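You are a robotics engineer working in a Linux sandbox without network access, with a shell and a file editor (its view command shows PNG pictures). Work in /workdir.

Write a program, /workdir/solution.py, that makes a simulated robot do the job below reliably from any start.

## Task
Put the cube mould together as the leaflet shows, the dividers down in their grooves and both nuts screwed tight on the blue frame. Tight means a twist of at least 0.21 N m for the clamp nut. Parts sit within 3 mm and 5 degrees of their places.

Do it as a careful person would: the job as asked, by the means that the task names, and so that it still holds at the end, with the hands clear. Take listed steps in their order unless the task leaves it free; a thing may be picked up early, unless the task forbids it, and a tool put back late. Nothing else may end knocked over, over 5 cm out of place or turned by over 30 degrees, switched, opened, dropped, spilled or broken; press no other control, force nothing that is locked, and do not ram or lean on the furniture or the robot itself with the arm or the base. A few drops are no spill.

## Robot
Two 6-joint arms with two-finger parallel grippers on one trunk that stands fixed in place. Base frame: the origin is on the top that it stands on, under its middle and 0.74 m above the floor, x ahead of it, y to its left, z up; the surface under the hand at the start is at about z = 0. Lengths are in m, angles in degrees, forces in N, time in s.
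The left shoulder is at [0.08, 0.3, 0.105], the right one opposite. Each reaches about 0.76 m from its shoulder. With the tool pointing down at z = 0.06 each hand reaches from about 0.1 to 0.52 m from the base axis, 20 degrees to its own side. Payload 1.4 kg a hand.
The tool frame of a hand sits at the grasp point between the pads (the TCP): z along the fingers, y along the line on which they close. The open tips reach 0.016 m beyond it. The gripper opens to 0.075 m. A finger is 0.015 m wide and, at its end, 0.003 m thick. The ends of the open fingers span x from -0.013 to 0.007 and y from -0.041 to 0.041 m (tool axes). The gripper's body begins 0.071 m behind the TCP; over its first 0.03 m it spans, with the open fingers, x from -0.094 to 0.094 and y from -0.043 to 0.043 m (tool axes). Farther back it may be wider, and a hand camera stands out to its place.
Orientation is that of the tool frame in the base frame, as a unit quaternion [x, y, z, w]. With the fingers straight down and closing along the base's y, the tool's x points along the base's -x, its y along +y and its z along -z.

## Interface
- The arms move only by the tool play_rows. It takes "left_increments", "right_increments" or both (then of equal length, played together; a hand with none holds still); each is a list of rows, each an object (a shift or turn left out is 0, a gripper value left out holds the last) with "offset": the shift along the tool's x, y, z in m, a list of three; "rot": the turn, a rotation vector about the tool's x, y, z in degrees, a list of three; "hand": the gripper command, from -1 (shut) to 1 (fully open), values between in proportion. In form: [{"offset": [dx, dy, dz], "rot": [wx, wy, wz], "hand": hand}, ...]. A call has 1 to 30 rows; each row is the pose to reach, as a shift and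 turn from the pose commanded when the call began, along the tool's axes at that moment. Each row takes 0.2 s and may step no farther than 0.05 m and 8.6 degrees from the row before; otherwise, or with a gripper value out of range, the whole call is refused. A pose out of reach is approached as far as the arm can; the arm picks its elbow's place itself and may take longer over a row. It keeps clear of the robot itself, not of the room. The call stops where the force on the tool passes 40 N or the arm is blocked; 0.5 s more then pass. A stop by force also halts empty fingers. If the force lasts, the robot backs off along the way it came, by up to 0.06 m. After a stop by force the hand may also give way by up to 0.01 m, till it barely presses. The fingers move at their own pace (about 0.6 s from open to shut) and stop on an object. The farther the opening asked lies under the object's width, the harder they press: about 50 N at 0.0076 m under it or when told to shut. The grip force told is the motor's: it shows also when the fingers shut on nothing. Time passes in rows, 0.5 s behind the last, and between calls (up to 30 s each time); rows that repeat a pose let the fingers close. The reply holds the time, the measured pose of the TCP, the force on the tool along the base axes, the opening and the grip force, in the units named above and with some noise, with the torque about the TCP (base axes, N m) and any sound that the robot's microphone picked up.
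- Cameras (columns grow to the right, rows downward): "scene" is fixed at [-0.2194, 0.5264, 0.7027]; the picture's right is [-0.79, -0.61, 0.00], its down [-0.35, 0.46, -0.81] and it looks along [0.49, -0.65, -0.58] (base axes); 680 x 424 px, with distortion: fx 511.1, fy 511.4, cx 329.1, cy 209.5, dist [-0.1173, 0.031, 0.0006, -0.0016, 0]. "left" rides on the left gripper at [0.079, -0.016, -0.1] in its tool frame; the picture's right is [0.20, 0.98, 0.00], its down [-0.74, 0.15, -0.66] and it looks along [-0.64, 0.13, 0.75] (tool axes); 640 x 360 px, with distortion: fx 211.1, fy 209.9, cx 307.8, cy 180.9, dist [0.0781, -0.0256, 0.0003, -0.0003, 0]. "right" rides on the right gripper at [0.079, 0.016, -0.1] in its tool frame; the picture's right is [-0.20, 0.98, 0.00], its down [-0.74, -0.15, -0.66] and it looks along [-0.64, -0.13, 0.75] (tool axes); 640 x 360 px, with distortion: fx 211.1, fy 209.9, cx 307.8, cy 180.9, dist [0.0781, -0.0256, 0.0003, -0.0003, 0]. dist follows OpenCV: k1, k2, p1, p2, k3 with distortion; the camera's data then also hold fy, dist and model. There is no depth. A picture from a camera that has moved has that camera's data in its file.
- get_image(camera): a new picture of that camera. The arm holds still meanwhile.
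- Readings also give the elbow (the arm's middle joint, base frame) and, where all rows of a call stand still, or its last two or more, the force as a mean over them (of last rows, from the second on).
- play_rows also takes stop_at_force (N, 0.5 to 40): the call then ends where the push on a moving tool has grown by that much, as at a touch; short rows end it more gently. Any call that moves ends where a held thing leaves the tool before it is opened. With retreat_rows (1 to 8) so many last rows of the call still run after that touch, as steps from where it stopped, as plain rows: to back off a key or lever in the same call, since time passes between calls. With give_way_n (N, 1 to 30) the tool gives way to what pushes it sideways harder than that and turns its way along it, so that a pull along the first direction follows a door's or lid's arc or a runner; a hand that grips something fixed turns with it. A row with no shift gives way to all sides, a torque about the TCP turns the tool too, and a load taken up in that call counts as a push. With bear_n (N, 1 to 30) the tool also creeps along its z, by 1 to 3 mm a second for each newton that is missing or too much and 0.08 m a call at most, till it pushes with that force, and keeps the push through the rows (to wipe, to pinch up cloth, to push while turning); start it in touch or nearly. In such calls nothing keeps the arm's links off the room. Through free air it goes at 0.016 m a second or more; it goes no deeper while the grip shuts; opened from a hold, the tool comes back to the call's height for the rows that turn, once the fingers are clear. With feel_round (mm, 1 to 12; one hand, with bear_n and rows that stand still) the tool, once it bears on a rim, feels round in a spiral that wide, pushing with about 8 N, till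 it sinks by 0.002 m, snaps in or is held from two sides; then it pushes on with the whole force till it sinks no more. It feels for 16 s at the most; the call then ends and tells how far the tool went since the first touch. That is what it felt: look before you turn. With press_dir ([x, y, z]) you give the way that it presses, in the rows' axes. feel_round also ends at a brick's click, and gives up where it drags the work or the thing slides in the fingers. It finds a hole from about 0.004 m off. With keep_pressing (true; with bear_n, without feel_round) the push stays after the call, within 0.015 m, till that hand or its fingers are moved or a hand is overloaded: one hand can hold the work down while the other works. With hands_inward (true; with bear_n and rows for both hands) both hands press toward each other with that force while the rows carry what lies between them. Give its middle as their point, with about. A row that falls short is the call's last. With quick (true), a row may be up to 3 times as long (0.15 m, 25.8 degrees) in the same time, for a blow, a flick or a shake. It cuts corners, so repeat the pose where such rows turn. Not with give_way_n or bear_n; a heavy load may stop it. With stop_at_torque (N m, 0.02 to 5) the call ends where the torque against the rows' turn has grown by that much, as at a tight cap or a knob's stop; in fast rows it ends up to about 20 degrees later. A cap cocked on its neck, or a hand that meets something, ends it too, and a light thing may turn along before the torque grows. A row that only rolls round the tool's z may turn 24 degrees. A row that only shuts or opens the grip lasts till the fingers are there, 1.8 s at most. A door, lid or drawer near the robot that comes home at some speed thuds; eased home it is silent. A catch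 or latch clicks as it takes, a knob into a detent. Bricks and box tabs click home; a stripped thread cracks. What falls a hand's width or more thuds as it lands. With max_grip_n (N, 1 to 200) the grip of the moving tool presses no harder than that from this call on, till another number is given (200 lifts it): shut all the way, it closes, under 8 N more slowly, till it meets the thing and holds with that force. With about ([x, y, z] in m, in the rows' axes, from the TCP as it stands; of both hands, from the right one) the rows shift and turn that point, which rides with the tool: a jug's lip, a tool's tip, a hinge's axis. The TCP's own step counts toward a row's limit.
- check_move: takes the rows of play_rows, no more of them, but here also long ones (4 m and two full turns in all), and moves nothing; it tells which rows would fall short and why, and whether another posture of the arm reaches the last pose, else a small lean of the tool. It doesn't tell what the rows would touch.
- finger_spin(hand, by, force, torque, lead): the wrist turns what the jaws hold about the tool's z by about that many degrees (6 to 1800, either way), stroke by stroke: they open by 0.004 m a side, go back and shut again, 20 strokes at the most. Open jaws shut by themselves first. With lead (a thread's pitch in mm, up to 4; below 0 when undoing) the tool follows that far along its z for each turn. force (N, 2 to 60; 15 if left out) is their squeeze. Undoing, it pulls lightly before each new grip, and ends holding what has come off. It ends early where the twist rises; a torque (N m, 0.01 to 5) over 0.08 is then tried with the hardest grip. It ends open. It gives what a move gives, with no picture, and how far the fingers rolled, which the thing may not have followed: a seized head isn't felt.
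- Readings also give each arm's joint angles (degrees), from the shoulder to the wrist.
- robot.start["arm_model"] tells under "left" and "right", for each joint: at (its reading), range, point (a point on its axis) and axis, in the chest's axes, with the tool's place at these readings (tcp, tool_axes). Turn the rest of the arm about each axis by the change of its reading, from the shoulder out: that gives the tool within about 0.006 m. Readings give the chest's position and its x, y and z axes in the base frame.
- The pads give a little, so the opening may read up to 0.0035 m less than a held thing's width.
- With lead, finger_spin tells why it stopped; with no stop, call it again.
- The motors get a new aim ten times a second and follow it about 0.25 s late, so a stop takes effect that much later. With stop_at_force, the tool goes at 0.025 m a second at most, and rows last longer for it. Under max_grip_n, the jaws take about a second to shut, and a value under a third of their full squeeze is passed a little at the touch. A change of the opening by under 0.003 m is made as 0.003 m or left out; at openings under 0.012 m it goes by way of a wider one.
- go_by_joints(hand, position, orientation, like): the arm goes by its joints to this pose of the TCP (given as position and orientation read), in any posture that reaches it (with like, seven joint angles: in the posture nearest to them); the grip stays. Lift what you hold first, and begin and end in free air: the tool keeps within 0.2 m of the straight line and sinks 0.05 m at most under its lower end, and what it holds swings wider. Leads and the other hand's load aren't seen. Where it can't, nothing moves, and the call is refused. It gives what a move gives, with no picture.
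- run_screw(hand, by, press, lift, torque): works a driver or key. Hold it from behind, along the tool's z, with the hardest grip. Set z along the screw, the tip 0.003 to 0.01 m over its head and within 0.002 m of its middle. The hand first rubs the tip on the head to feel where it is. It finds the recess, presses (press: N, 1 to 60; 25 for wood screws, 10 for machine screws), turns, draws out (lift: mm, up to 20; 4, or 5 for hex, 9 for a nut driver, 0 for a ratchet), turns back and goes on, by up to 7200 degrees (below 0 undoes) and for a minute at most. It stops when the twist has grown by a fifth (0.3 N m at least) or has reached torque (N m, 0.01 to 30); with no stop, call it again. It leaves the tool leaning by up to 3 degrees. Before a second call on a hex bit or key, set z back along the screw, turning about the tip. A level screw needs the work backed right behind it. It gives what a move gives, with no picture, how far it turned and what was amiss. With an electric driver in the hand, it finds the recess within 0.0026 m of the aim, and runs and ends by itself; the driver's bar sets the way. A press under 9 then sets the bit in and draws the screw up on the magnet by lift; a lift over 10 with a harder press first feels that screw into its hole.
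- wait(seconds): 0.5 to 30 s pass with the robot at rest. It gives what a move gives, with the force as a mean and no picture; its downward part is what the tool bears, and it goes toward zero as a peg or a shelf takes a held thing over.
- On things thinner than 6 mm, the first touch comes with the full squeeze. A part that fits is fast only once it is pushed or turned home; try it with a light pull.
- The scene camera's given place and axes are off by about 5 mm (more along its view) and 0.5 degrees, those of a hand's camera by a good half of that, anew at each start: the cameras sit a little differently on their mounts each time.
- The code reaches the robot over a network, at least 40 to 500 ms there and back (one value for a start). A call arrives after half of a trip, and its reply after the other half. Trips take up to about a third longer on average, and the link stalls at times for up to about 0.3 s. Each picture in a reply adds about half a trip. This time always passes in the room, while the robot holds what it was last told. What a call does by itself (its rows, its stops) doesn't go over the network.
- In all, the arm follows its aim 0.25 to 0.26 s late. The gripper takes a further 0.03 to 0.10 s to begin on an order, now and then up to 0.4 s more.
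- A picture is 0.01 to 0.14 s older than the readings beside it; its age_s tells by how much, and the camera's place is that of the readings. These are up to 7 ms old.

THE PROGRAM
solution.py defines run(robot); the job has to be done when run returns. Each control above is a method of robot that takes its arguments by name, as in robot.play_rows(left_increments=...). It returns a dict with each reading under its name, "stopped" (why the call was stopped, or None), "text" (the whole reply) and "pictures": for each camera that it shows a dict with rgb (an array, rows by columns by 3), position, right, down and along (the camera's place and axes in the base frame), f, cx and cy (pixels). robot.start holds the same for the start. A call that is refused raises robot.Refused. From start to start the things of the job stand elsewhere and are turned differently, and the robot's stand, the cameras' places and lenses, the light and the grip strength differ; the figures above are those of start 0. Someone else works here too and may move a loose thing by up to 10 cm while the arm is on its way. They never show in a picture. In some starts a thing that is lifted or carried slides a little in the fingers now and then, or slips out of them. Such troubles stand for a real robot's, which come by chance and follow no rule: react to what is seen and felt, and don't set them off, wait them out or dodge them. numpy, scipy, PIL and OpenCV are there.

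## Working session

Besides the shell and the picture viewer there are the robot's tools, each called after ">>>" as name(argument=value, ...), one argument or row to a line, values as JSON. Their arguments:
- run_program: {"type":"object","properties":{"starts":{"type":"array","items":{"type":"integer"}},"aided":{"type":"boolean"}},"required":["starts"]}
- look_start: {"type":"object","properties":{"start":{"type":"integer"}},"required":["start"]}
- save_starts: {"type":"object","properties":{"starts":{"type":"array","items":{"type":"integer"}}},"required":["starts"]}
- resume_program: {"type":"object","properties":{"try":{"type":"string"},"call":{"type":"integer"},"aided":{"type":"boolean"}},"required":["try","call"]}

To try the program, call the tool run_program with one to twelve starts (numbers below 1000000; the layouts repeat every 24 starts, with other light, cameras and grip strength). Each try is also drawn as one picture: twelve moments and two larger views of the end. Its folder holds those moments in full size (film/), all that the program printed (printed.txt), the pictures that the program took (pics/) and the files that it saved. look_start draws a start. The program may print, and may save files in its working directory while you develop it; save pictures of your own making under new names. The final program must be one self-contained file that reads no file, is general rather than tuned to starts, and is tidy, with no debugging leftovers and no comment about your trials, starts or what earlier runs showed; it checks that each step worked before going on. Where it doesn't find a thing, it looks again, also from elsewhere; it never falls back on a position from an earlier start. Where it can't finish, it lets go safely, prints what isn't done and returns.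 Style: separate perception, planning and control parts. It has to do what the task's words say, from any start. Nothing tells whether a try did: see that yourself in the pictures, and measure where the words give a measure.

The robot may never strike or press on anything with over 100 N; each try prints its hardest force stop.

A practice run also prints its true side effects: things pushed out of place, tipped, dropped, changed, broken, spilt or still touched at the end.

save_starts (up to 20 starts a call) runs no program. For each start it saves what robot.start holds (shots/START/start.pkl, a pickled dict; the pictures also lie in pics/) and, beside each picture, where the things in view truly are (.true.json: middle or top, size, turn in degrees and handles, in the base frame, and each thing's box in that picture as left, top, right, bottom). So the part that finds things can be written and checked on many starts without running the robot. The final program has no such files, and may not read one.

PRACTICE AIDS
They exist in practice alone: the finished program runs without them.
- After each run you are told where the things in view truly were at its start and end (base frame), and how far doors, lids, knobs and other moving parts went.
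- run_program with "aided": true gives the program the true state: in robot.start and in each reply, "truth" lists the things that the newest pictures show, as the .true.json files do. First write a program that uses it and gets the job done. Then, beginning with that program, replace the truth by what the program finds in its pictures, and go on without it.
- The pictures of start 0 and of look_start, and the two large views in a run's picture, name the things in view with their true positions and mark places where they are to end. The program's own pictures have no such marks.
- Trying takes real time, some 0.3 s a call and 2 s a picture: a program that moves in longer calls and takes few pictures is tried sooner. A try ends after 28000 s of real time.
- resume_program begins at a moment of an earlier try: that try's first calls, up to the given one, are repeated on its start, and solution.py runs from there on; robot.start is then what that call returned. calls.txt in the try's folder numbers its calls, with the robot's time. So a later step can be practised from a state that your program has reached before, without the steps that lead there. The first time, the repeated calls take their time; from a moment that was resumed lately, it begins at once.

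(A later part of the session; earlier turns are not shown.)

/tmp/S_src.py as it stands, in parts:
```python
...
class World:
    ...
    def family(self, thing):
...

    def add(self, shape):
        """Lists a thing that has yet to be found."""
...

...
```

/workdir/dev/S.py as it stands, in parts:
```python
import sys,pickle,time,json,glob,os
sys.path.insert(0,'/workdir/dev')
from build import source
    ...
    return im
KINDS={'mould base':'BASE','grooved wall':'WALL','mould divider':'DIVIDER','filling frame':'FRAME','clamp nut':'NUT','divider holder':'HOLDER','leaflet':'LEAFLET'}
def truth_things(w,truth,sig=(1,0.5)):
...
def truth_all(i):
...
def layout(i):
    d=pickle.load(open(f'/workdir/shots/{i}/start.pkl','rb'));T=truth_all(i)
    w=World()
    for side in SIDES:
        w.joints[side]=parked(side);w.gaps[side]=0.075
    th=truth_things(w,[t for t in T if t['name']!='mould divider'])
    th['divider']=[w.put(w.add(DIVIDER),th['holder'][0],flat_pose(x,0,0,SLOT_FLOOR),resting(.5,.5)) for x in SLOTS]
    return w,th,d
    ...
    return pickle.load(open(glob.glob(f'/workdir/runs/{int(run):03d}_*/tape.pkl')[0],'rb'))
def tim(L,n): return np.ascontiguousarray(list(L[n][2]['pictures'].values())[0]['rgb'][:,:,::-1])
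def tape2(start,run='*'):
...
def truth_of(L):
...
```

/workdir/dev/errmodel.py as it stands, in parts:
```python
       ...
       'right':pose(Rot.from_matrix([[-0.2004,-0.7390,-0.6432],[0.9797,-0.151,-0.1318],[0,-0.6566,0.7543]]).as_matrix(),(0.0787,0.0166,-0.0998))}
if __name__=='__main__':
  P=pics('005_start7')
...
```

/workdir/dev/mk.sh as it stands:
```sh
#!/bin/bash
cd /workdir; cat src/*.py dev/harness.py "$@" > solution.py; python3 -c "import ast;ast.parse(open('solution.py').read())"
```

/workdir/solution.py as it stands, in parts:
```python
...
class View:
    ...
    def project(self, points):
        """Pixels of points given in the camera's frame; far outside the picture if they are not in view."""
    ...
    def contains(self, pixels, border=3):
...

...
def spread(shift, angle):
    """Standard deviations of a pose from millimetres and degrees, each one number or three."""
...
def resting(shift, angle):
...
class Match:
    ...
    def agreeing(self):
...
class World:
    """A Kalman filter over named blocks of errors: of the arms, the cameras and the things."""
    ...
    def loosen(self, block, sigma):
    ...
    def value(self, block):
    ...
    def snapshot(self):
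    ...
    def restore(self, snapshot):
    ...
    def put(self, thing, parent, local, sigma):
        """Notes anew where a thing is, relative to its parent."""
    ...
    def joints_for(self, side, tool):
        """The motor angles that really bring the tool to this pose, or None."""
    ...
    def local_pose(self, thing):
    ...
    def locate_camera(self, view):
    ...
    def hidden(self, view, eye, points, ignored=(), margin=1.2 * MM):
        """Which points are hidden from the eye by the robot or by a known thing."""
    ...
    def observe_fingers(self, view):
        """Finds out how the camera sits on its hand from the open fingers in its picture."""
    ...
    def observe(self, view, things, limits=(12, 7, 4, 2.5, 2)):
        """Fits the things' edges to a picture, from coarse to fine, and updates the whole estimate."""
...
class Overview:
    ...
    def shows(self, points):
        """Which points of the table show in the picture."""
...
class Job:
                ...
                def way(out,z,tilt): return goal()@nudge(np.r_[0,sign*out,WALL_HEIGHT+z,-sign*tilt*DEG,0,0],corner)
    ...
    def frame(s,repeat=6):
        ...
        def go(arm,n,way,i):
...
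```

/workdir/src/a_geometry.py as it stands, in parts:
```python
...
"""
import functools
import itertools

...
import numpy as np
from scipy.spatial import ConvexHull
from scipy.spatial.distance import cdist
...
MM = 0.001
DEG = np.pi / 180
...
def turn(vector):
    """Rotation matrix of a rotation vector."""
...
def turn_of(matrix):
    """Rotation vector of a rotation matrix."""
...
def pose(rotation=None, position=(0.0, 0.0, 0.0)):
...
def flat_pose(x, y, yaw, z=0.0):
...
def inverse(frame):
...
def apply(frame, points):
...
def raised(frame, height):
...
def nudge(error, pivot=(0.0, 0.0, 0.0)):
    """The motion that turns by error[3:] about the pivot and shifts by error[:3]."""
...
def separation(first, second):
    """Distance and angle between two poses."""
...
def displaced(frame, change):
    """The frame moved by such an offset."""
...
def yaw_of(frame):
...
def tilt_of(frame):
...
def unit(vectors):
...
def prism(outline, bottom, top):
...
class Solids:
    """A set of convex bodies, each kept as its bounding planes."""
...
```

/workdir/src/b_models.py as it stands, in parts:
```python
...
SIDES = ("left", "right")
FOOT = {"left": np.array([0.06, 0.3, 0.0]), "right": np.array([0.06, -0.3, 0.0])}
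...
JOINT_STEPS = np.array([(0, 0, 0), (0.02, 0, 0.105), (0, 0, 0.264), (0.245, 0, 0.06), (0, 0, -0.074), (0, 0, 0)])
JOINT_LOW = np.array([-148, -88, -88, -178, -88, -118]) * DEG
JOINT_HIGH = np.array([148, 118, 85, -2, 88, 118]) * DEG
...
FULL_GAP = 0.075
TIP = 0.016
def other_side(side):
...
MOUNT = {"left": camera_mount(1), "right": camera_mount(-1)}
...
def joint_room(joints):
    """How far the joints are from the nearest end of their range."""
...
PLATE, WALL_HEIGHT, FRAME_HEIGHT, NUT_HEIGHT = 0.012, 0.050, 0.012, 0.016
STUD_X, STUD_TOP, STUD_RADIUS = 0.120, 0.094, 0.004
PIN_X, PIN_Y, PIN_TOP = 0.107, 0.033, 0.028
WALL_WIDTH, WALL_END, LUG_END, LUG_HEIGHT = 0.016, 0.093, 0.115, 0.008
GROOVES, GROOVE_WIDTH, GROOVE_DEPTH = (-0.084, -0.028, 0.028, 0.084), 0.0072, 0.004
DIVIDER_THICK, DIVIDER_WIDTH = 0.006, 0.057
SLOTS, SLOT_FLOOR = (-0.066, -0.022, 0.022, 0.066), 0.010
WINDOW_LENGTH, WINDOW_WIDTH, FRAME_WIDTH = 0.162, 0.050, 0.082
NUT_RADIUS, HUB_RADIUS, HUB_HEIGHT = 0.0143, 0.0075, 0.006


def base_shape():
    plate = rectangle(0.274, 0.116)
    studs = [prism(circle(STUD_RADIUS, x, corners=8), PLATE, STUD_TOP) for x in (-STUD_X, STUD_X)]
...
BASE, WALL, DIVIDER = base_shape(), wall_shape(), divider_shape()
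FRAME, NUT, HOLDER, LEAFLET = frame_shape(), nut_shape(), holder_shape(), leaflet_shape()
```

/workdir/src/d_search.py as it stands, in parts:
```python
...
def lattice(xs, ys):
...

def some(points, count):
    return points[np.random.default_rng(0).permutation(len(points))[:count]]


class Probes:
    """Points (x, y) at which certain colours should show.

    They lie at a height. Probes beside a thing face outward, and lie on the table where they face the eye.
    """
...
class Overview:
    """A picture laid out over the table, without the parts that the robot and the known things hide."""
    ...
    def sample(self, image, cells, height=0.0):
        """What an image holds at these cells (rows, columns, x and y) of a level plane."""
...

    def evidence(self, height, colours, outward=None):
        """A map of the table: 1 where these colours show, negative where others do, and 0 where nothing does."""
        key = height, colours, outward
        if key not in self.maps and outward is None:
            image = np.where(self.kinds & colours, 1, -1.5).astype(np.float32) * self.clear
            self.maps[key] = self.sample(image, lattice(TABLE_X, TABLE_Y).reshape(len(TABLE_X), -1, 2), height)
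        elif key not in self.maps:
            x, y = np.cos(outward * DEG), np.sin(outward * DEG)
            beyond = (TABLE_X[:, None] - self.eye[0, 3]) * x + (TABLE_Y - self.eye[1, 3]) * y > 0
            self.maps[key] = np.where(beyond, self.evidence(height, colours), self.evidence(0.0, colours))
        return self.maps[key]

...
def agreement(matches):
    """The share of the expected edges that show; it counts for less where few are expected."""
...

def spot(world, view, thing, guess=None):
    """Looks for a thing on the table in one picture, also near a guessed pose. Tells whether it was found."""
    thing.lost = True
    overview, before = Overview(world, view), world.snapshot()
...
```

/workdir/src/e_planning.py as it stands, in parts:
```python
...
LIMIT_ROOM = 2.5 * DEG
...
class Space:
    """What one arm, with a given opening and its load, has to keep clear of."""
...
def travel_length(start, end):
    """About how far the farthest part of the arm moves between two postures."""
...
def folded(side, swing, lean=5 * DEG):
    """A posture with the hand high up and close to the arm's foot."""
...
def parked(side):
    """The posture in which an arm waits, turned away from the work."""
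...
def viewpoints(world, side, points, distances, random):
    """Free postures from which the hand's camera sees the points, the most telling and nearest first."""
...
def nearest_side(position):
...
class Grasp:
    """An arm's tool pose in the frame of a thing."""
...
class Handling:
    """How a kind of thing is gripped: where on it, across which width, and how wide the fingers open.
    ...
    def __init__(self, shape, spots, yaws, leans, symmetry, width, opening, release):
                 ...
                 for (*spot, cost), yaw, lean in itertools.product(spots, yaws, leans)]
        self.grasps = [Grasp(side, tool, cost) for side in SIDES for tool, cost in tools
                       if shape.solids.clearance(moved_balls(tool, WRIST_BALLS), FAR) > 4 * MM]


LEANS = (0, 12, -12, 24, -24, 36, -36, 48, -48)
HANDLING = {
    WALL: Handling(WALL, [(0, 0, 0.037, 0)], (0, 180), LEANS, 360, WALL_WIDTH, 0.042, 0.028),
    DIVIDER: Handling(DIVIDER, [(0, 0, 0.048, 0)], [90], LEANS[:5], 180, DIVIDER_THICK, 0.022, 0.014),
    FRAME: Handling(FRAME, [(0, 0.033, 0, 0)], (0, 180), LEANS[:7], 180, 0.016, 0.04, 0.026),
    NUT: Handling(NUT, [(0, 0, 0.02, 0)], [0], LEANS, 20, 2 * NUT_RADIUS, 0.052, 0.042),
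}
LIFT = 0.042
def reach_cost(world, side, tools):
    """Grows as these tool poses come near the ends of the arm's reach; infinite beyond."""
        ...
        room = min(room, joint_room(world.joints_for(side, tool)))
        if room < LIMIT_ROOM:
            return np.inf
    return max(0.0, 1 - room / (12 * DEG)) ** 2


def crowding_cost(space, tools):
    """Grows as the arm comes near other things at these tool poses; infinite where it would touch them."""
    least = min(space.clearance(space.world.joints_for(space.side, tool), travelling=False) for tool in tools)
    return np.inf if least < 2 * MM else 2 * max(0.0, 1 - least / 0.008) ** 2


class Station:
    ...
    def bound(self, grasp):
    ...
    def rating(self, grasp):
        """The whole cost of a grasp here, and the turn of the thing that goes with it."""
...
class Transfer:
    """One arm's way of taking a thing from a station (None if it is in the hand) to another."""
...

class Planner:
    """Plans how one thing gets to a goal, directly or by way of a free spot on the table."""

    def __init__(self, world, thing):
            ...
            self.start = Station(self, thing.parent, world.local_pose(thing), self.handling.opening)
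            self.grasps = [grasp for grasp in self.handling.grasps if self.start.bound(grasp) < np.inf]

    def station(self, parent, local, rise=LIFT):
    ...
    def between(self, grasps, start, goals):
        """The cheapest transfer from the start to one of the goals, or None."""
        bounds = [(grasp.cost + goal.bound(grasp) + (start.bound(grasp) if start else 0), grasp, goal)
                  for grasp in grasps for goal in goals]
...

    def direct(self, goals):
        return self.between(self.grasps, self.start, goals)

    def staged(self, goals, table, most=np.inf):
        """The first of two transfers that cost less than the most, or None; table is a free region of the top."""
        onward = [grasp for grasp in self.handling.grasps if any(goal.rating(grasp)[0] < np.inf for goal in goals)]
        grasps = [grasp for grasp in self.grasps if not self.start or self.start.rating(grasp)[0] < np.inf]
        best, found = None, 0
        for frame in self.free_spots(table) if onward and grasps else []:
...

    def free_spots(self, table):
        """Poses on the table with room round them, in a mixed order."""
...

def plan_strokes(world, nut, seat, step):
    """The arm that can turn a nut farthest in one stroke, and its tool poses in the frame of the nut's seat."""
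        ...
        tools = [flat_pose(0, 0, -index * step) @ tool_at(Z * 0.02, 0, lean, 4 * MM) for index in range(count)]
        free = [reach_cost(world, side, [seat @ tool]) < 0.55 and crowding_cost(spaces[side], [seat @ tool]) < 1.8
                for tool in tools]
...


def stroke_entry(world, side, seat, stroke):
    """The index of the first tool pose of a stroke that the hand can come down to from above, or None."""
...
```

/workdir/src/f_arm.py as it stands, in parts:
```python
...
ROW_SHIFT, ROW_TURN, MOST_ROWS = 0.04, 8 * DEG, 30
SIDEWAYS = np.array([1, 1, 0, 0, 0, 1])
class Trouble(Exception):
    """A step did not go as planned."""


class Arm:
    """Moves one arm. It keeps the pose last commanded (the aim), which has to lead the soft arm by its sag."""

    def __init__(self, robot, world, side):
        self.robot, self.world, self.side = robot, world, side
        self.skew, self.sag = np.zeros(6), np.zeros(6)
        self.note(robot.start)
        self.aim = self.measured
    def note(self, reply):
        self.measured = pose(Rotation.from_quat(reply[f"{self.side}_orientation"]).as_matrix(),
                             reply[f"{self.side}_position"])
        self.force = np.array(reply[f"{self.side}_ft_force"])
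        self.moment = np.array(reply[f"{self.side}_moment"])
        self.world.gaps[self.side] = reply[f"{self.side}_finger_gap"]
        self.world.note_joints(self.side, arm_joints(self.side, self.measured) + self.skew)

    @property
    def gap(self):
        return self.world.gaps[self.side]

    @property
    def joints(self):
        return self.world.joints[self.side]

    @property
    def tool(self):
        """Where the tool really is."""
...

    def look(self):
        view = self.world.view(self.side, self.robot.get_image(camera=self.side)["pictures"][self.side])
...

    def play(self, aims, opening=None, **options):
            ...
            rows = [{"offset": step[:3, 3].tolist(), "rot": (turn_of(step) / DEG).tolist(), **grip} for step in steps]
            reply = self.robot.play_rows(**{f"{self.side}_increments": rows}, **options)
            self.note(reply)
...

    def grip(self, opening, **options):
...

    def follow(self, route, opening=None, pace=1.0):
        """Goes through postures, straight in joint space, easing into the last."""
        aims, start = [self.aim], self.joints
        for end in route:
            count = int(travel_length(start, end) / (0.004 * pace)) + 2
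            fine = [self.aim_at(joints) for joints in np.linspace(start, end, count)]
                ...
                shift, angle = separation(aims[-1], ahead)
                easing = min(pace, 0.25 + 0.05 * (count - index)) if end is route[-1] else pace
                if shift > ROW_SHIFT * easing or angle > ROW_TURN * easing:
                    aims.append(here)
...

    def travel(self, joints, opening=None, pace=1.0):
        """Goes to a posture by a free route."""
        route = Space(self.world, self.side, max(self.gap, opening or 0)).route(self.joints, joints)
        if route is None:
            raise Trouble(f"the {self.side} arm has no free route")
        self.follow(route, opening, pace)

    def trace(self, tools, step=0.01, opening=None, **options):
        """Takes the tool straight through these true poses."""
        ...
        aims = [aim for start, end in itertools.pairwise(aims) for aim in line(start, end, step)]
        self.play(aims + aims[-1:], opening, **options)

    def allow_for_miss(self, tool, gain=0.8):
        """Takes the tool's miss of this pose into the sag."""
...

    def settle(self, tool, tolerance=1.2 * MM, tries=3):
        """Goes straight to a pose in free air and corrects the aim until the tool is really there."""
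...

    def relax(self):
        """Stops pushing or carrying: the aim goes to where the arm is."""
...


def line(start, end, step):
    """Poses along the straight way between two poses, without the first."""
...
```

```bash
cd /workdir; python3 - <<'E'
s=open('src/e_planning.py').read()
s=s.replace('''        self.grasps = [Grasp(side, tool, cost) for side in SIDES for tool, cost in tools
                       if shape''','''        self.grasps = [Grasp(side, tool, cost) for tool, cost in sorted(tools, key=lambda entry: entry[1]) for side in SIDES
                       if shape''')
s=s.replace("LEANS = (0, 12, -12, 24, -24, 36, -36, 48, -48)","LEANS = sorted(range(-54, 55, 6), key=abs)")
s=s.replace("Handling(WALL, [(0, 0, 0.037, 0)], (0, 180), LEANS, 360, WALL_WIDTH, 0.042, 0.028)","Handling(WALL, [(x * MM, 0, 0.037, abs(x) / 10) for x in (0, 15, -15, 30, -30, 55, -55)], (0, 180), LEANS, 360,\n                   WALL_WIDTH, 0.042, 0.028)")
s=s.replace("[90], LEANS[:5]","[90], LEANS[:11]").replace("(0, 180), LEANS[:7]","(0, 180), LEANS[:15]")
s=s.replace('''        if room < LIMIT_ROOM:
            return np.inf
    return max(0.0, 1 - room / (12 * DEG)) ** 2''','''        if room < 1.5 * DEG:
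            return np.inf
    return 2 * max(0.0, 1 - room / (12 * DEG)) ** 3''')
s=s.replace("return np.inf if least < 2 * MM else 2 * max(0.0, 1 - least / 0.008) ** 2","return np.inf if least < 0.5 * MM else 4 * max(0.0, 1 - least / 0.008) ** 3")
s=s.replace("reach_cost(world, side, [seat @ tool]) < 0.55 and crowding_cost(spaces[side], [seat @ tool]) < 1.8","reach_cost(world, side, [seat @ tool]) < 0.8 and crowding_cost(spaces[side], [seat @ tool]) < 2")
a=s.index("        bounds = [(grasp.cost + goal.bound");b=s.index("    def direct(self")
s=s[:a]+'''        best, least = None, np.inf
        for grasp, goal in itertools.product(grasps, goals):
            if grasp.cost < least and grasp.cost + goal.bound(grasp) + (start.bound(grasp) if start else 0) < least:
                transfer = Transfer(self.thing, grasp, start, goal)
                if transfer.cost < least:
                    best, least = transfer, transfer.cost
        return best

'''+s[b:]
s=s.replace("            self.grasps = [grasp for grasp in self.handling.grasps if self.start.bound(grasp) < np.inf]","            self.grasps = self.handling.grasps")
s=s.replace("        onward = [grasp for grasp in self.handling.grasps if any(goal.rating(grasp)[0] < np.inf for goal in goals)]\n        grasps = [grasp for grasp in self.grasps if not self.start or self.start.rating(grasp)[0] < np.inf]\n",
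'''        onward = some_of(grasp for grasp in self.handling.grasps if any(goal.rating(grasp)[0] < np.inf for goal in goals))
        grasps = some_of(grasp for grasp in self.grasps if not self.start or self.start.rating(grasp)[0] < np.inf)
''')
s=s.replace('''class Planner:''','''def some_of(grasps):
    return list(itertools.islice(grasps, 16))


class Planner:''')
s=s.replace('''def plan_strokes(''','''def plan_next(world, things, parent, places, table):
    """The transfer to begin with, to get the things to the places, and its place (None for the table)."""
    planners = [Planner(world, thing) for thing in things]
    goals = [[planner.station(parent, place.local, place.approach) for place in places] for planner in planners]
    direct = [[planner.direct([goal]) for goal in row] for planner, row in zip(planners, goals)]
    costs = np.array([[min(transfer.cost, 8.0) if transfer else 8.0 for transfer in row] for row in direct])
    for row, column in sorted(zip(*linear_sum_assignment(costs)), key=lambda pair: costs[pair]):
        transfer = direct[row][column]
        if things[row].shape is not DIVIDER and costs[row, column] > 2.5:
            staging = planners[row].staged(goals[row], table, transfer.cost - 1.5 if transfer else np.inf)
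            if staging:
                return staging, None
        if transfer:
            return transfer, places[column]
    return None, None


def plan_strokes(''')
open('src/e_planning.py','w').write(s)
s=open('src/a_geometry.py').read()
s=s.replace("from scipy.spatial import ConvexHull","from scipy.optimize import linear_sum_assignment\nfrom scipy.spatial import ConvexHull")
open('src/a_geometry.py','w').write(s)
s=open('src/b_models.py').read()
s=s.replace("JOINT_LOW = np.array([-148, -88, -88,","JOINT_LOW = np.array([-148, -88, -66,")
s=s.replace("NUT_RADIUS, HUB_RADIUS, HUB_HEIGHT = 0.0143, 0.0075, 0.006\n","NUT_RADIUS, HUB_RADIUS, HUB_HEIGHT = 0.0143, 0.0075, 0.006\nWALL_TOP = PLATE + WALL_HEIGHT\nFRAME_TOP = WALL_TOP + FRAME_HEIGHT\nTHREAD_START, THREAD_PITCH = 0.0815, 0.00125\n")
open('src/b_models.py','w').write(s)

s=open('src/f_arm.py').read()
s=s.replace('''                easing = min(pace, 0.25 + 0.05 * (count - index)) if end is route[-1] else pace
''','''                easing = min(pace, (0.25 if end is route[-1] else 0.45) + 0.05 * (count - index))
''').replace("easing into the last","easing into each")
s=s.replace("def follow(self, route, opening=None, pace=1.0):","def follow(self, route, opening=None):").replace("/ (0.004 * pace)) + 2","/ 0.004) + 2").replace("min(pace, (0.25","min(1.0, (0.25")
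s=s.replace('''    def travel(self, joints, opening=None, pace=1.0):
        """Goes to a posture by a free route."""
        route = Space(self.world, self.side, max(self.gap, opening or 0)).route(self.joints, joints)
        if route is None:
            raise Trouble(f"the {self.side} arm has no free route")
        self.follow(route, opening, pace)
''','''    def travel(self, postures, opening=None):
        """Goes to the first of some postures to which there is a free route."""
        space = Space(self.world, self.side, max(self.gap, opening or 0))
        for joints in itertools.islice(postures, 4):
            route = joint_room(joints) > 0 and space.route(self.joints, joints)
            if route:
                return self.follow(route, opening)
        raise Trouble(f"the {self.side} arm has no free route")

    def rise(self, height):
        """Goes straight up, as far as it can."""
        tools = [raised(self.tool, share * height) for share in np.arange(1, 0, -0.125)]
        self.trace([tool for tool in tools if joint_room(self.world.joints_for(self.side, tool)) > DEG][:1])
''')
s=s.replace("self.play(aims + aims[-1:], opening, **options)","self.play(aims + (aims[-1:] or [self.aim]), opening, **options)")
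a=s.index("    def settle(self");b=s.index("    def relax(self")
s=s[:a]+'''    def settle(self, tools, tolerance=1.2 * MM, tries=3, step=0.01):
        """Goes through poses in free air and corrects the aim until the tool is really at the last."""
        self.trace(tools, step)
        for _ in range(tries):
            shift, angle = separation(self.tool, tools[-1])
            if shift + 0.03 * angle < tolerance:
                break
            self.allow_for_miss(tools[-1])
            self.trace(tools[-1:])

'''+s[b:]
s=s.replace('''    def look(self):''','''    @property
    def load(self):
        """The thing in the hand, or None."""
        return next((thing for thing in self.world.things if thing.parent == self.side), None)

    def tool_for(self, frame):
        """The tool pose that has the thing in the hand at this pose."""
        return frame @ inverse(self.world.local_pose(self.load))

    def look(self):''')
open('src/f_arm.py','w').write(s)
E
cat > src/g_job.py <<'E'
# ======================================================================================
# Control: keeping track of the things
# ======================================================================================

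class Scout:
    """Moves the cameras so as to find the things, to keep their poses known and to calibrate the arms."""

    def __init__(self, robot):
        self.robot, self.world, self.random = robot, World(), np.random.default_rng(1)
        world = self.world
        self.arms = {side: Arm(robot, world, side) for side in SIDES}
        self.leaflet, self.base, _, self.holder, *_ = map(world.add, (LEAFLET, BASE, FRAME, HOLDER, WALL, WALL, NUT, NUT))
        for x in SLOTS:
            world.put(world.add(DIVIDER), self.holder, flat_pose(x, 0, 0, SLOT_FLOOR), spread((0.5, 1.5, 0.2), (0.3, 1.5, 1)))
        self.examined, self.table = set(), None

    @property
    def missing(self):
        return [thing for thing in self.world.listed if thing.lost]

    def park(self, side):
        arm = self.arms[side]
        if travel_length(arm.joints, parked(side)) > 0.03:
            arm.travel([parked(side)] + [folded(side, parked(side)[0] * share) for share in (0.8, 1.2, 0.6)],
                       None if arm.load else FULL_GAP)

    def visit(self, side, postures, opening=None):
        """Takes one arm to one of the postures, with the other one out of the way."""
        self.park(other_side(side))
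        self.arms[side].travel(postures, opening)
        return self.arms[side]

    def view_of(self, points, sides, distances):
        """A picture of some points from the first arm that can take one, or None."""
        for side, farther in itertools.product(sides, (0.0, 0.12)):
            self.park(other_side(side))
            postures = viewpoints(self.world, side, points, np.add(distances, farther), self.random)
            try:
                return self.visit(side, postures).look()
            except NoRoute:
                continue
        return None

    def outline(self, thing):
        return apply(self.world.pose(thing), some(thing.shape.edges[:, :3], 30))

    def survey(self):
        """Finds all things and calibrates both arms."""
        world = self.world
        world.floor = STUD_TOP
        spot(world, world.view("scene", self.robot.start["pictures"]["scene"]), self.leaflet)
        for side, arm in self.arms.items():
            arm.rise(0.03)
            arm.follow([folded(side, arm.joints[0])])
        self.search([self.leaflet, self.base])
        if self.base.lost:
            raise Failure("the mould base is not to be seen")
        world.floor = WALL_TOP
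        for side in SIDES:
            self.calibrate(side)
        self.search(self.missing)
        self.examine()
        self.table = Solids([prism([(0, 0), *np.vstack([self.outline(thing) for thing in world.things])[:, :2]], -1, 1)])

    def calibrate(self, side):
        """Looks at the base from unlike postures, which shows how the arm's joints and camera really sit."""
        world, visited = self.world, []
        self.park(other_side(side))
        for count in range(4):
            postures = []
            for distances in ((0.16, 0.3), (0.25, 0.38), (0.35, 0.55))[count == 0:]:
                postures = postures or list(itertools.islice(
                    viewpoints(world, side, self.outline(self.base), distances, self.random), 12))
            if visited:
                postures.sort(key=lambda joints: -min(np.abs(joints - seen) @ (1, 1, 1, 1, 2, 1) for seen in visited))
            view = self.visit(side, postures).look()
            visited.append(view.joints)
            self.check_base(view, widest=35 if count < 2 else 12)
            world.observe_fingers(view)
            if count >= 2:
                self.take_stock(view)

    def check_base(self, view, others=(), widest=12):
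        """Fits the base with what is on it, and other things, to a picture. Finds the base anew if it has been moved."""
        world, before, was = self.world, self.world.snapshot(), self.world.pose(self.base)
        matches = world.observe(view, [*others, *world.family(self.base)], widest)
        if refuted(matches[len(others):]):
            world.restore(before)
            if not spot(world, view, self.base, was):
                self.search([self.base])
            if others:
                raise Trouble("the mould base is not where it was")
        return matches[:len(others)]

    def take_stock(self, view):
        """Looks for the missing things in a picture, and takes a good look at those that it shows well."""
        world = self.world
        for thing in self.missing:
            spot(world, view, thing)
        for thing in world.things if view.camera in SIDES else []:
            if thing.parent is None and thing is not self.base and thing not in self.examined and well_seen(world, view, thing):
                before = world.snapshot()
                if spot(world, view, thing, world.pose(thing)):
                    self.examined.add(thing)
                else:
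                    world.restore(before)

    def examine(self):
        """Takes a near look at each thing that has only been seen from afar."""
        world = self.world
        for _ in range(16):
            things = [thing for thing in world.things if thing.parent is None and thing not in self.examined | {self.base}]
            if not things:
                break
            thing = min(things, key=lambda thing: world.pose(thing)[1, 3])
            side = nearest_side(world.pose(thing)[:3, 3])
            view = self.view_of(self.outline(thing), (side, other_side(side)), (0.17, 0.3))
            self.examined.add(thing)
            if view:
                before = world.snapshot()
                if spot(world, view, thing, world.pose(thing)):
                    self.take_stock(view)
                elif thing is self.leaflet:
                    world.restore(before)
                else:
                    self.examined.remove(thing)
                    self.search([thing])
        world.floor = 0.0

    def search(self, wanted):
        """Looks for lost things from the scene camera and then patch by patch from the hands, near ones first."""
        world, floor = self.world, self.world.floor
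        if not wanted:
            return
        self.examined -= set(wanted)
        for arm in self.arms.values():
            arm.rise(np.clip(WALL_TOP + 0.02 + TIP - arm.tool[2, 3], 0, None))
        world.floor = max(floor, WALL_TOP)
        for side in SIDES:
            self.park(side)
        views = [world.view("scene", self.robot.get_image(camera="scene")["pictures"]["scene"])]
        self.take_stock(views[0])
        for swing, side in itertools.product((0, -35, 35), SIDES):
            if self.leaflet in wanted and self.leaflet.lost:
                views.append(self.visit(side, [folded(side, swing * DEG, 20 * DEG)]).look())
                self.take_stock(views[-1])
        for _ in range(2):
            patches = PATCHES
            while True:
                sought = [thing for thing in wanted if thing.lost and thing is not self.leaflet]
                for view in views if sought else []:
                    patches = patches[~Overview(world, view).shows(patches)]
                if not sought or not len(patches):
                    break
                last = sought[0].local[:2, 3] if sought[0].local[:2, 3].any() else (0.3, 0.0)
                index = np.linalg.norm(patches.mean(1) - last, axis=1).argmin()
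                points, patches = np.c_[patches[index], np.zeros(patches.shape[1])], np.delete(patches, index, axis=0)
                views = [view for view in [self.view_of(points, [nearest_side(points.mean(0))], (0.24, 0.36))] if view]
                for view in views:
                    self.take_stock(view)
        world.floor = floor


# ======================================================================================
# Control: the job
# ======================================================================================

IN_HAND = spread((3, 0.2, 3), (0.3, 5, 0.3))
SETTLED = spread((0.4, 0.4, 0.25), (0.3, 0.2, 0.3))
UNSETTLED = spread((0.5, 0.5, 3), (1.5, 1.5, 0.4))
STROKE_STEP = 4 * DEG
TIGHT = 0.21


class Place:
    """Where on the base a part belongs, and how far above that its feet first meet their guides."""

    def __init__(self, shape, local, guided, feet, sway):
        self.shape, self.local, self.guided, self.feet, self.sway = shape, local, guided, np.array(feet), sway
        self.approach = guided + (0.018 if shape is DIVIDER else 0.014)
        self.thing = None


def mould_places():
    """The places in the order of the leaflet's steps."""
    def ends(x, y=0):
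        return (x, y, 0), (-x, -y, 0)
    return [[Place(WALL, flat_pose(0, y, yaw, PLATE), PIN_TOP - PLATE, ends(PIN_X), (1.5, 1.5, 0.5))
             for y, yaw in ((PIN_Y, 0), (-PIN_Y, np.pi))],
            [Place(DIVIDER, flat_pose(x, 0, 0, PLATE), WALL_HEIGHT, ends(0, DIVIDER_WIDTH / 2), (2, 0, 0.7)) for x in GROOVES],
            [Place(FRAME, flat_pose(0, 0, 0, WALL_TOP), STUD_TOP - WALL_TOP, ends(STUD_X), (1.5, 1.5, 0.5))],
            [Place(NUT, flat_pose(x, 0, 0, THREAD_START), STUD_TOP - THREAD_START, ends(0), (1.5, 1.5, 3))
             for x in (-STUD_X, STUD_X)]]


class Job(Scout):
    """Puts the mould together."""

    def __init__(self, robot):
        super().__init__(robot)
        self.steps, self.twists = mould_places(), {}

    def work(self):
        self.survey()
        for places in self.steps:
            for _ in places:
                self.persist(lambda: self.mount_one(places), 8)
        self.clamp([place.thing for place in self.steps[-1]])

    def persist(self, action, tries):
        """Repeats an action until it reports success, and clears up after each trouble."""
        reason = "it did not get done"
        for _ in range(tries):
            try:
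                self.recover()
                if action():
                    return
            except Trouble as trouble:
                reason = str(trouble)
                print(f"Trouble: {reason}")
                self.back_off()
        raise Failure(reason)

    def back_off(self):
        """Takes the hands up from their work, and notes a thing that is no longer in a hand."""
        for arm in self.arms.values():
            thing = arm.load
            if thing and arm.gap < HANDLING[thing.shape].width - 4 * MM:
                thing.parent, thing.local, thing.lost = None, self.world.pose(thing), True
            with contextlib.suppress(Trouble):
                if not arm.load and arm.gap < HANDLING[NUT].release:
                    arm.grip(arm.gap + 0.012)
                if arm.tool[2, 3] < 0.13:
                    arm.rise(0.05)

    def recover(self):
        """Finds what has been lost since the survey."""
        if self.missing:
            self.search(self.missing)
            self.examine()
        if self.base.lost:
            raise Failure("the mould base is not to be seen")

    def mount_one(self, places):
        """Does one transfer toward filling these places. Tells whether it filled one."""
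        mounted = [place.thing for place in places]
        things = [thing for thing in self.world.things if thing.shape is places[0].shape and thing not in mounted]
        things = [thing for thing in things if thing.parent in SIDES] or things
        if not things:
            raise Failure(f"a {places[0].shape.name} is not to be seen")
        transfer, place = plan_next(self.world, things, self.base, [place for place in places if not place.thing], self.table)
        if transfer is None:
            raise Trouble(f"no way was found to bring a {places[0].shape.name} to its place")
        arm = self.arms[transfer.grasp.side]
        if not arm.load:
            self.take_up(arm, transfer)
        if place is None:
            self.set_down(arm, transfer.goal.local @ transfer.goal_turn)
        else:
            self.put_in(arm, place, transfer.goal_turn)
        return place is not None

    def take_up(self, arm, transfer):
        world, thing, handling = self.world, transfer.thing, HANDLING[transfer.thing.shape]

        def grasp():
            return world.pose(thing) @ transfer.start_turn @ transfer.grasp.tool
        planned, root = grasp(), thing.root
        self.visit(arm.side, [world.joints_for(arm.side, raised(planned, LIFT))], handling.opening)
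        view, was = arm.look(), world.pose(root)
        if root is self.base:
            world.loosen(thing, spread(1, 2))
            if refuted(self.check_base(view, [thing])):
                thing.parent, thing.local, thing.lost = None, world.pose(thing), True
        elif spot(world, view, root, was):
            equal_turns = HANDLING[root.shape].turns if root in HANDLING.keys() | {thing} else [np.eye(4)]
            transfer.start_turn = min((variant @ transfer.start_turn for variant in equal_turns), key=lambda variant: separation(
                world.pose(thing) @ variant @ transfer.grasp.tool, planned)[1])
        shift, angle = separation(grasp(), planned)
        if root.lost or thing.lost or shift > 0.008 or angle > 5 * DEG + handling.turns[0][0, 0] * (thing.shape is NUT) * 6 * DEG:
            raise Trouble(f"the {root.shape.name} is not where it was")
        arm.settle([raised(grasp(), LIFT - 0.006)], 2 * MM, 1)
        arm.settle([grasp()], 1.5 * MM, 2)
        arm.grip(0)
        if abs(arm.gap - handling.width) > 2.5 * MM:
            arm.grip(handling.opening)
            raise Trouble(f"the {thing.shape.name} was not gripped")
        miss = inverse(grasp()) @ arm.tool
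        sliding = np.r_[miss[:3, 3], turn_of(miss)] * (1, 0, 1, 0, 1, 0)
        world.put(thing, arm.side, inverse(transfer.grasp.tool @ nudge(sliding)), spread((1, 0.3, 1), (0.4, 1, 0.4)))
        arm.sag = np.zeros(6)
        lifted = raised(arm.tool, LIFT)
        arm.trace([lifted])
        arm.allow_for_miss(lifted)

    def check_load(self, arm, sigma):
        """Looks how the thing lies in the hand, and where the base is."""
        self.world.loosen(arm.load, sigma)
        match, = self.check_base(arm.look(), [arm.load], 22)
        if refuted([match]):
            raise Trouble(f"the {arm.load.shape.name} does not lie in the hand as it did")

    def set_down(self, arm, frame):
        """Sets the thing in the hand down on the table."""
        world, thing = self.world, arm.load
        self.visit(arm.side, [world.joints_for(arm.side, arm.tool_for(raised(frame, LIFT)))])
        self.check_load(arm, IN_HAND)
        arm.settle([arm.tool_for(raised(frame, 0.012))], 2 * MM, 2)
        self.press_down(arm, frame)
        self.let_go(arm, None, flat_pose(*world.pose(thing)[:2, 3], yaw_of(world.pose(thing))), resting(2, 2))
        if not spot(world, arm.look(), thing, world.pose(thing)):
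            raise Trouble(f"the {thing.shape.name} did not stay where it was set down")

    def press_down(self, arm, frame):
        """Lowers the thing in the hand until it rests at this pose, with a light push."""
        arm.trace([arm.tool_for(raised(frame, -0.0045 - max(arm.sag[2], 0)))], 0.004)

    def let_go(self, arm, parent, local, sigma):
        thing = arm.load
        arm.relax()
        arm.grip(HANDLING[thing.shape].release)
        self.world.put(thing, parent, local, sigma)
        arm.rise(LIFT)

    def put_in(self, arm, place, variant):
        """Brings the thing in the hand to its place on the base, lets go and checks that it sits there."""
        world, thing = self.world, arm.load

        def local():
            return (self.groove_pose(place) if thing.shape is DIVIDER else place.local) @ variant

        def goal(height=0.0):
            return raised(world.pose(self.base) @ local(), height)
        self.visit(arm.side, [world.joints_for(arm.side, arm.tool_for(goal(place.approach)))])
        self.check_load(arm, IN_HAND)
        lead_in = self.lead_into_grooves if thing.shape is DIVIDER else self.lead_over_pegs
        for attempt in range(4):
            if lead_in(arm, place, goal, attempt) and self.push_home(arm, place, goal):
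                break
            arm.settle([arm.tool_for(goal(place.approach))], 2 * MM, 1, 0.005)
            self.check_load(arm, IN_HAND)
        else:
            raise Trouble(f"the {thing.shape.name} does not go into its place")
        self.let_go(arm, self.base, local(), UNSETTLED)
        world.loosen(self.base, resting(0.3, 0.2) * SIDEWAYS)
        view, before = arm.look(), world.snapshot()
        matches = self.check_base(view, [thing])
        miss = world.value(thing)
        if refuted(matches) or abs(miss[2]) > 2 * MM or np.linalg.norm(miss[3:5]) > 3 * DEG:
            raise Trouble(f"the {thing.shape.name} does not sit in its place")
        world.restore(before)
        world.put(thing, self.base, thing.local, SETTLED)
        self.check_base(view)
        place.thing = thing

    def groove_pose(self, place):
        """The pose of a divider between the grooves as the walls really stand."""
        walls = [self.world.local_pose(wall.thing) for wall in self.steps[0]]
        left, right = (apply(wall, (place.local[0, 3] * np.sign(wall[0, 0]), -GROOVE_DEPTH, WALL_HEIGHT)) for wall in walls)
        return flat_pose(*(left + right)[:2] / 2, np.arctan2(right[0] - left[0], left[1] - right[1]), PLATE)

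    def depths(self, arm, feet, level):
        """How far these points of the thing in the hand are below a level."""
        return level - apply(self.world.pose(arm.load), feet)[:, 2]

    def work_in(self, arm, entry, feet, level, sway, sizes=(0, 1, 1.3, 1.6, 2, 2.4)):
        """Bears lightly toward the entry pose and sways wider and wider, until the feet are below the level."""
        phases = np.arange(1, 17) * np.pi / 4
        for count, size in enumerate(sizes):
            sways = np.c_[np.sin(phases), np.cos(phases) * (-1) ** count, np.sin(1.5 * phases)] * sway * (MM, MM, DEG) * size
            frames = [displaced(entry, np.r_[turn(Z * yaw_of(entry)) @ (x, y, 0), 0, 0, yaw]) for x, y, yaw in sways if size]
            arm.trace([arm.tool_for(frame) for frame in frames + [entry]], 0.004 if size else 0.002)
            if self.depths(arm, feet, level).min() > 0:
                return True
            arm.allow_for_miss(arm.tool_for(entry), 0.6 * SIDEWAYS)
        return False

    def lead_over_pegs(self, arm, place, goal, attempt):
        """Gets the holes of a wall, the frame or a nut over their pins or studs."""
        arm.settle([arm.tool_for(goal(place.guided + 0.005))])
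        self.check_load(arm, IN_HAND / 3)
        arm.settle([arm.tool_for(goal(place.guided + 0.004))], 1.2 * MM, 2)
        return self.work_in(arm, goal(place.guided - 0.008), place.feet, goal(place.guided - 0.0025)[2, 3], place.sway,
                            (0, 1, 1.3, 1.6, 2, 2.4)[attempt > 0:])

    def lead_into_grooves(self, arm, place, goal, attempt):
        """Gets one lower corner of a divider into its groove, and then the other."""
        def tilted(sign, outward, height, tilt):
            return goal() @ nudge(np.r_[0, sign * outward, WALL_HEIGHT + height, -sign * tilt * DEG, 0, 0], sign * place.feet[0])

        def cost(sign):
            tools = [arm.tool_for(tilted(sign, 0, height, 12)) for height in (0.008, -0.008)]
            reach = reach_cost(self.world, arm.side, tools)
            return reach + (crowding_cost(Space(self.world, arm.side, arm.gap, [arm.load]), tools) if reach < np.inf else 0)
        signs = sorted((1, -1), key=cost)
        sign = signs[attempt % 2 if cost(signs[1]) < np.inf else 0]
        arm.settle([arm.tool_for(tilted(sign, -0.0015, 0.005, 12))])
        self.check_load(arm, IN_HAND / 3)
        arm.settle([arm.tool_for(tilted(sign, -0.0015, 0.004, 12))], 1.2 * MM, 2)
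        if not self.work_in(arm, tilted(sign, -0.0015, -0.007, 12), [sign * place.feet[0]], WALL_TOP - 0.002, (2, 0, 0)):
            return False
        arm.trace([arm.tool_for(tilted(sign, 0.0005, -0.008, 11)), arm.tool_for(tilted(sign, 0.001, -0.009, 6))], 0.003)
        if not self.work_in(arm, tilted(sign, 0.001, -0.0125, 4), place.feet, WALL_TOP - 0.002, place.sway):
            return False
        arm.trace([arm.tool_for(goal(WALL_HEIGHT - 0.018))], 0.003)
        return True

    def push_home(self, arm, place, goal):
        """Makes sure that the thing in the hand is in its guides, and lowers it all the way."""
        self.check_load(arm, IN_HAND * (0.2, 1, 0.5, 1, 1, 1))
        if self.depths(arm, place.feet, goal(place.guided)[2, 3]).min() < 1.5 * MM:
            return False
        self.press_down(arm, goal())
        level = goal(0.0018)[2, 3]
        return (self.depths(arm, place.feet, level).min() > 0
                or self.work_in(arm, goal(-0.007 - max(arm.sag[2], 0)), place.feet, level, place.sway, (0.7, 1, 1.5)))

    def clamp(self, nuts):
        """Screws the nuts down. Neither is tightened before both are near the frame, or it would tip the frame."""
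        for nut, gap in zip(nuts, (0.6 * MM, 0.1 * MM)):
            self.persist(lambda: self.run_down(nut, gap), 4)
        for nut in nuts * 2:
            self.persist(lambda: self.tighten(nut), 4)

    def seat_of(self, nut):
        return self.world.pose(self.base) @ flat_pose(nut.local[0, 3], 0, 0, FRAME_TOP)

    def reach_for(self, nut):
        """Brings an open hand round a nut on its stud. Returns the arm and the tool poses of its stroke."""
        world = self.world
        side, stroke = plan_strokes(world, nut, self.seat_of(nut), STROKE_STEP)
        if side is None:
            raise Trouble("no way was found to turn a nut")
        arm = self.arms[side]
        if np.linalg.norm(arm.tool[:3, 3] - self.seat_of(nut)[:3, 3]) > 0.032:
            entry = stroke[stroke_entry(world, side, self.seat_of(nut), stroke)]
            self.leave_nuts()
            self.visit(side, [world.joints_for(side, raised(self.seat_of(nut) @ entry, 0.03))], HANDLING[NUT].release)
            if refuted(self.check_base(arm.look(), [nut])):
                raise Trouble("a nut is not on its stud")
            arm.settle([raised(self.seat_of(nut) @ entry, 0.026)], 2 * MM, 1)
            arm.settle([self.seat_of(nut) @ entry], 1.5 * MM, 2)
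        return arm, stroke

    def leave_nuts(self):
        for arm in self.arms.values():
            if arm.tool[2, 3] < FRAME_TOP + 0.035:
                arm.rise(0.03)

    def regrip(self, arm, nut, stroke):
        """Turns the open hand back to the start of its stroke and grips the nut. Returns the stroke's true poses."""
        tools = [self.seat_of(nut) @ tool for tool in stroke]
        here = np.argmin([separation(tool, arm.tool)[1] for tool in tools])
        arm.settle(tools[here:0:-1] + tools[:1], 1.8 * MM, 2, ROW_SHIFT)
        arm.grip(0)
        if abs(arm.gap - HANDLING[NUT].width) > 2.5 * MM:
            raise Trouble("a nut was not gripped")
        return tools

    def run_down(self, nut, gap):
        """Turns a nut until it is this far above the frame. Tells whether a look bears that out."""
        world = self.world
        arm, stroke = self.reach_for(nut)
        for count in itertools.count():
            steps = min(int((nut.local[2, 3] - FRAME_TOP - gap) / THREAD_PITCH * 2 * np.pi / STROKE_STEP), len(stroke) - 1)
            if steps < 5:
                break
            arm.trace(self.regrip(arm, nut, stroke)[:steps + 1], ROW_SHIFT)
            nut.local = raised(nut.local, -steps * STROKE_STEP * THREAD_PITCH / (2 * np.pi))
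            arm.grip(HANDLING[NUT].release)
            if count % 3 == 0:
                self.check_base(arm.look(), [nut])
        before = world.snapshot()
        world.loosen(nut, spread((0, 0, 3), 0))
        self.check_base(arm.look(), [nut])
        height = world.local_pose(nut)[2, 3]
        world.restore(before)
        if height > nut.local[2, 3] + 2 * MM:
            nut.local = raised(nut.local, height - nut.local[2, 3] - MM)
            return False
        return True

    def tighten(self, nut):
        """Turns a nut on until the fingers slip on it. Tells whether the twist was well beyond tight."""
        arm, stroke = self.reach_for(nut)
        resisted = nut in self.twists
        for _ in range(int(3 * np.pi / STROKE_STEP / len(stroke)) + 1):
            tools, twists = self.regrip(arm, nut, stroke), []
            index = 0
            while index < len(tools) - 1 and len(twists) < 16:
                ahead = tools[index + 1:index + (2 if resisted else 9)]
                arm.trace(ahead, ROW_SHIFT)
                index += len(ahead)
                resisted = resisted or arm.moment[2] > 0.16
                twists += [arm.moment[2]] * bool(resisted)
            arm.play(line(arm.aim, displaced(arm.measured, arm.sag), 0.006))
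            arm.grip(HANDLING[NUT].release)
            if len(twists) > 1 and sorted(twists)[-2] > TIGHT + 0.09:
                self.twists[nut] = sorted(twists)[-2]
                return True
        return False

    def finish(self):
        """Puts down what is in a hand, takes the hands clear and says what is not done."""
        for arm in self.arms.values():
            with contextlib.suppress(Trouble):
                if arm.load:
                    self.unload(arm)
        self.leave_nuts()
        for side in SIDES:
            with contextlib.suppress(Trouble):
                self.park(side)
        undone = [f"a {place.shape.name} is not in its place" for places in self.steps for place in places if not place.thing]
        undone += ["a nut is not tight" for place in self.steps[-1] if place.thing and place.thing not in self.twists]
        print("Not done: " + "; ".join(undone) if undone else "The mould is assembled.")

    def unload(self, arm):
        planner = Planner(self.world, arm.load)
        transfers = (planner.direct([planner.station(None, frame)]) for frame in planner.free_spots(self.table))
        transfer = next((transfer for transfer in transfers if transfer), None)
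        if transfer:
            self.set_down(arm, transfer.goal.local @ transfer.goal_turn)


def run(robot):
    job = Job(robot)
    try:
        job.work()
    except (Failure, Trouble, robot.Refused) as reason:
        print(f"Giving up: {reason}")
    job.finish()
E
python3 - <<'E'
s=open('/workdir/src/f_arm.py').read()
s=s.replace('''    """A step did not go as planned."""
''','''    """A step did not go as planned."""


class NoRoute(Trouble):
    """An arm has no free way to where it should go."""


class Failure(Exception):
    """The job cannot be finished."""
''').replace('raise Trouble(f"the {self.side} arm has no free route")','raise NoRoute(f"the {self.side} arm has no free route")')
open('/workdir/src/f_arm.py','w').write(s)
s=open('/workdir/src/a_geometry.py').read()
s=s.replace("import functools\n","import contextlib\nimport functools\n")
open('/workdir/src/a_geometry.py','w').write(s)
s=open('/workdir/src/d_search.py').read()
s=s.replace('''def some(points, count):
    return points[np.random.default_rng(0).permutation(len(points))[:count]]
''','''def some(points, count):
    return points[np.random.default_rng(0).permutation(len(points))[:count]]


PATCHES = np.array([middle + lattice(*[np.linspace(-0.08, 0.08, 5)] * 2)
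                    for middle in lattice(np.arange(0.06, 0.75, 0.11), np.arange(-0.66, 0.67, 0.11))
                    if min(np.linalg.norm(middle - FOOT[side][:2]) for side in SIDES) < 0.68])
''')
s=s.replace('''    def evidence(self,''','''    def shows(self, patches):
        """Which patches of the table show almost whole, and from near enough."""
        near = np.linalg.norm(patches.mean(1) - self.eye[:2, 3], axis=1) < 0.0022 * self.view.focal[0]
        return near & (self.sample(self.clear, patches).mean(1) > 0.85)

    def evidence(self,''')
s=s.replace('''def spot(world''','''def refuted(matches):
    """Whether a picture speaks against the poses of these things."""
    return sum(len(match.edges) for match in matches) >= 10 and agreement(matches) < 0.5


def well_seen(world, view, thing):
    """Whether a picture shows most of a thing, from near."""
    eye, points = world.locate_camera(view)[0], apply(world.pose(thing), some(thing.shape.edges[:, :3], 60))
    shown = view.contains(view.project(apply(inverse(eye), points))) & ~world.hidden(view, eye, points, world.family(thing))
    sight = eye[:3, 3] - points.mean(0)
    if thing.shape is LEAFLET:
        return shown.mean() > 0.7
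    return shown.mean() > 0.85 and np.linalg.norm(sight) < 0.36 and unit(sight)[2] > 0.6


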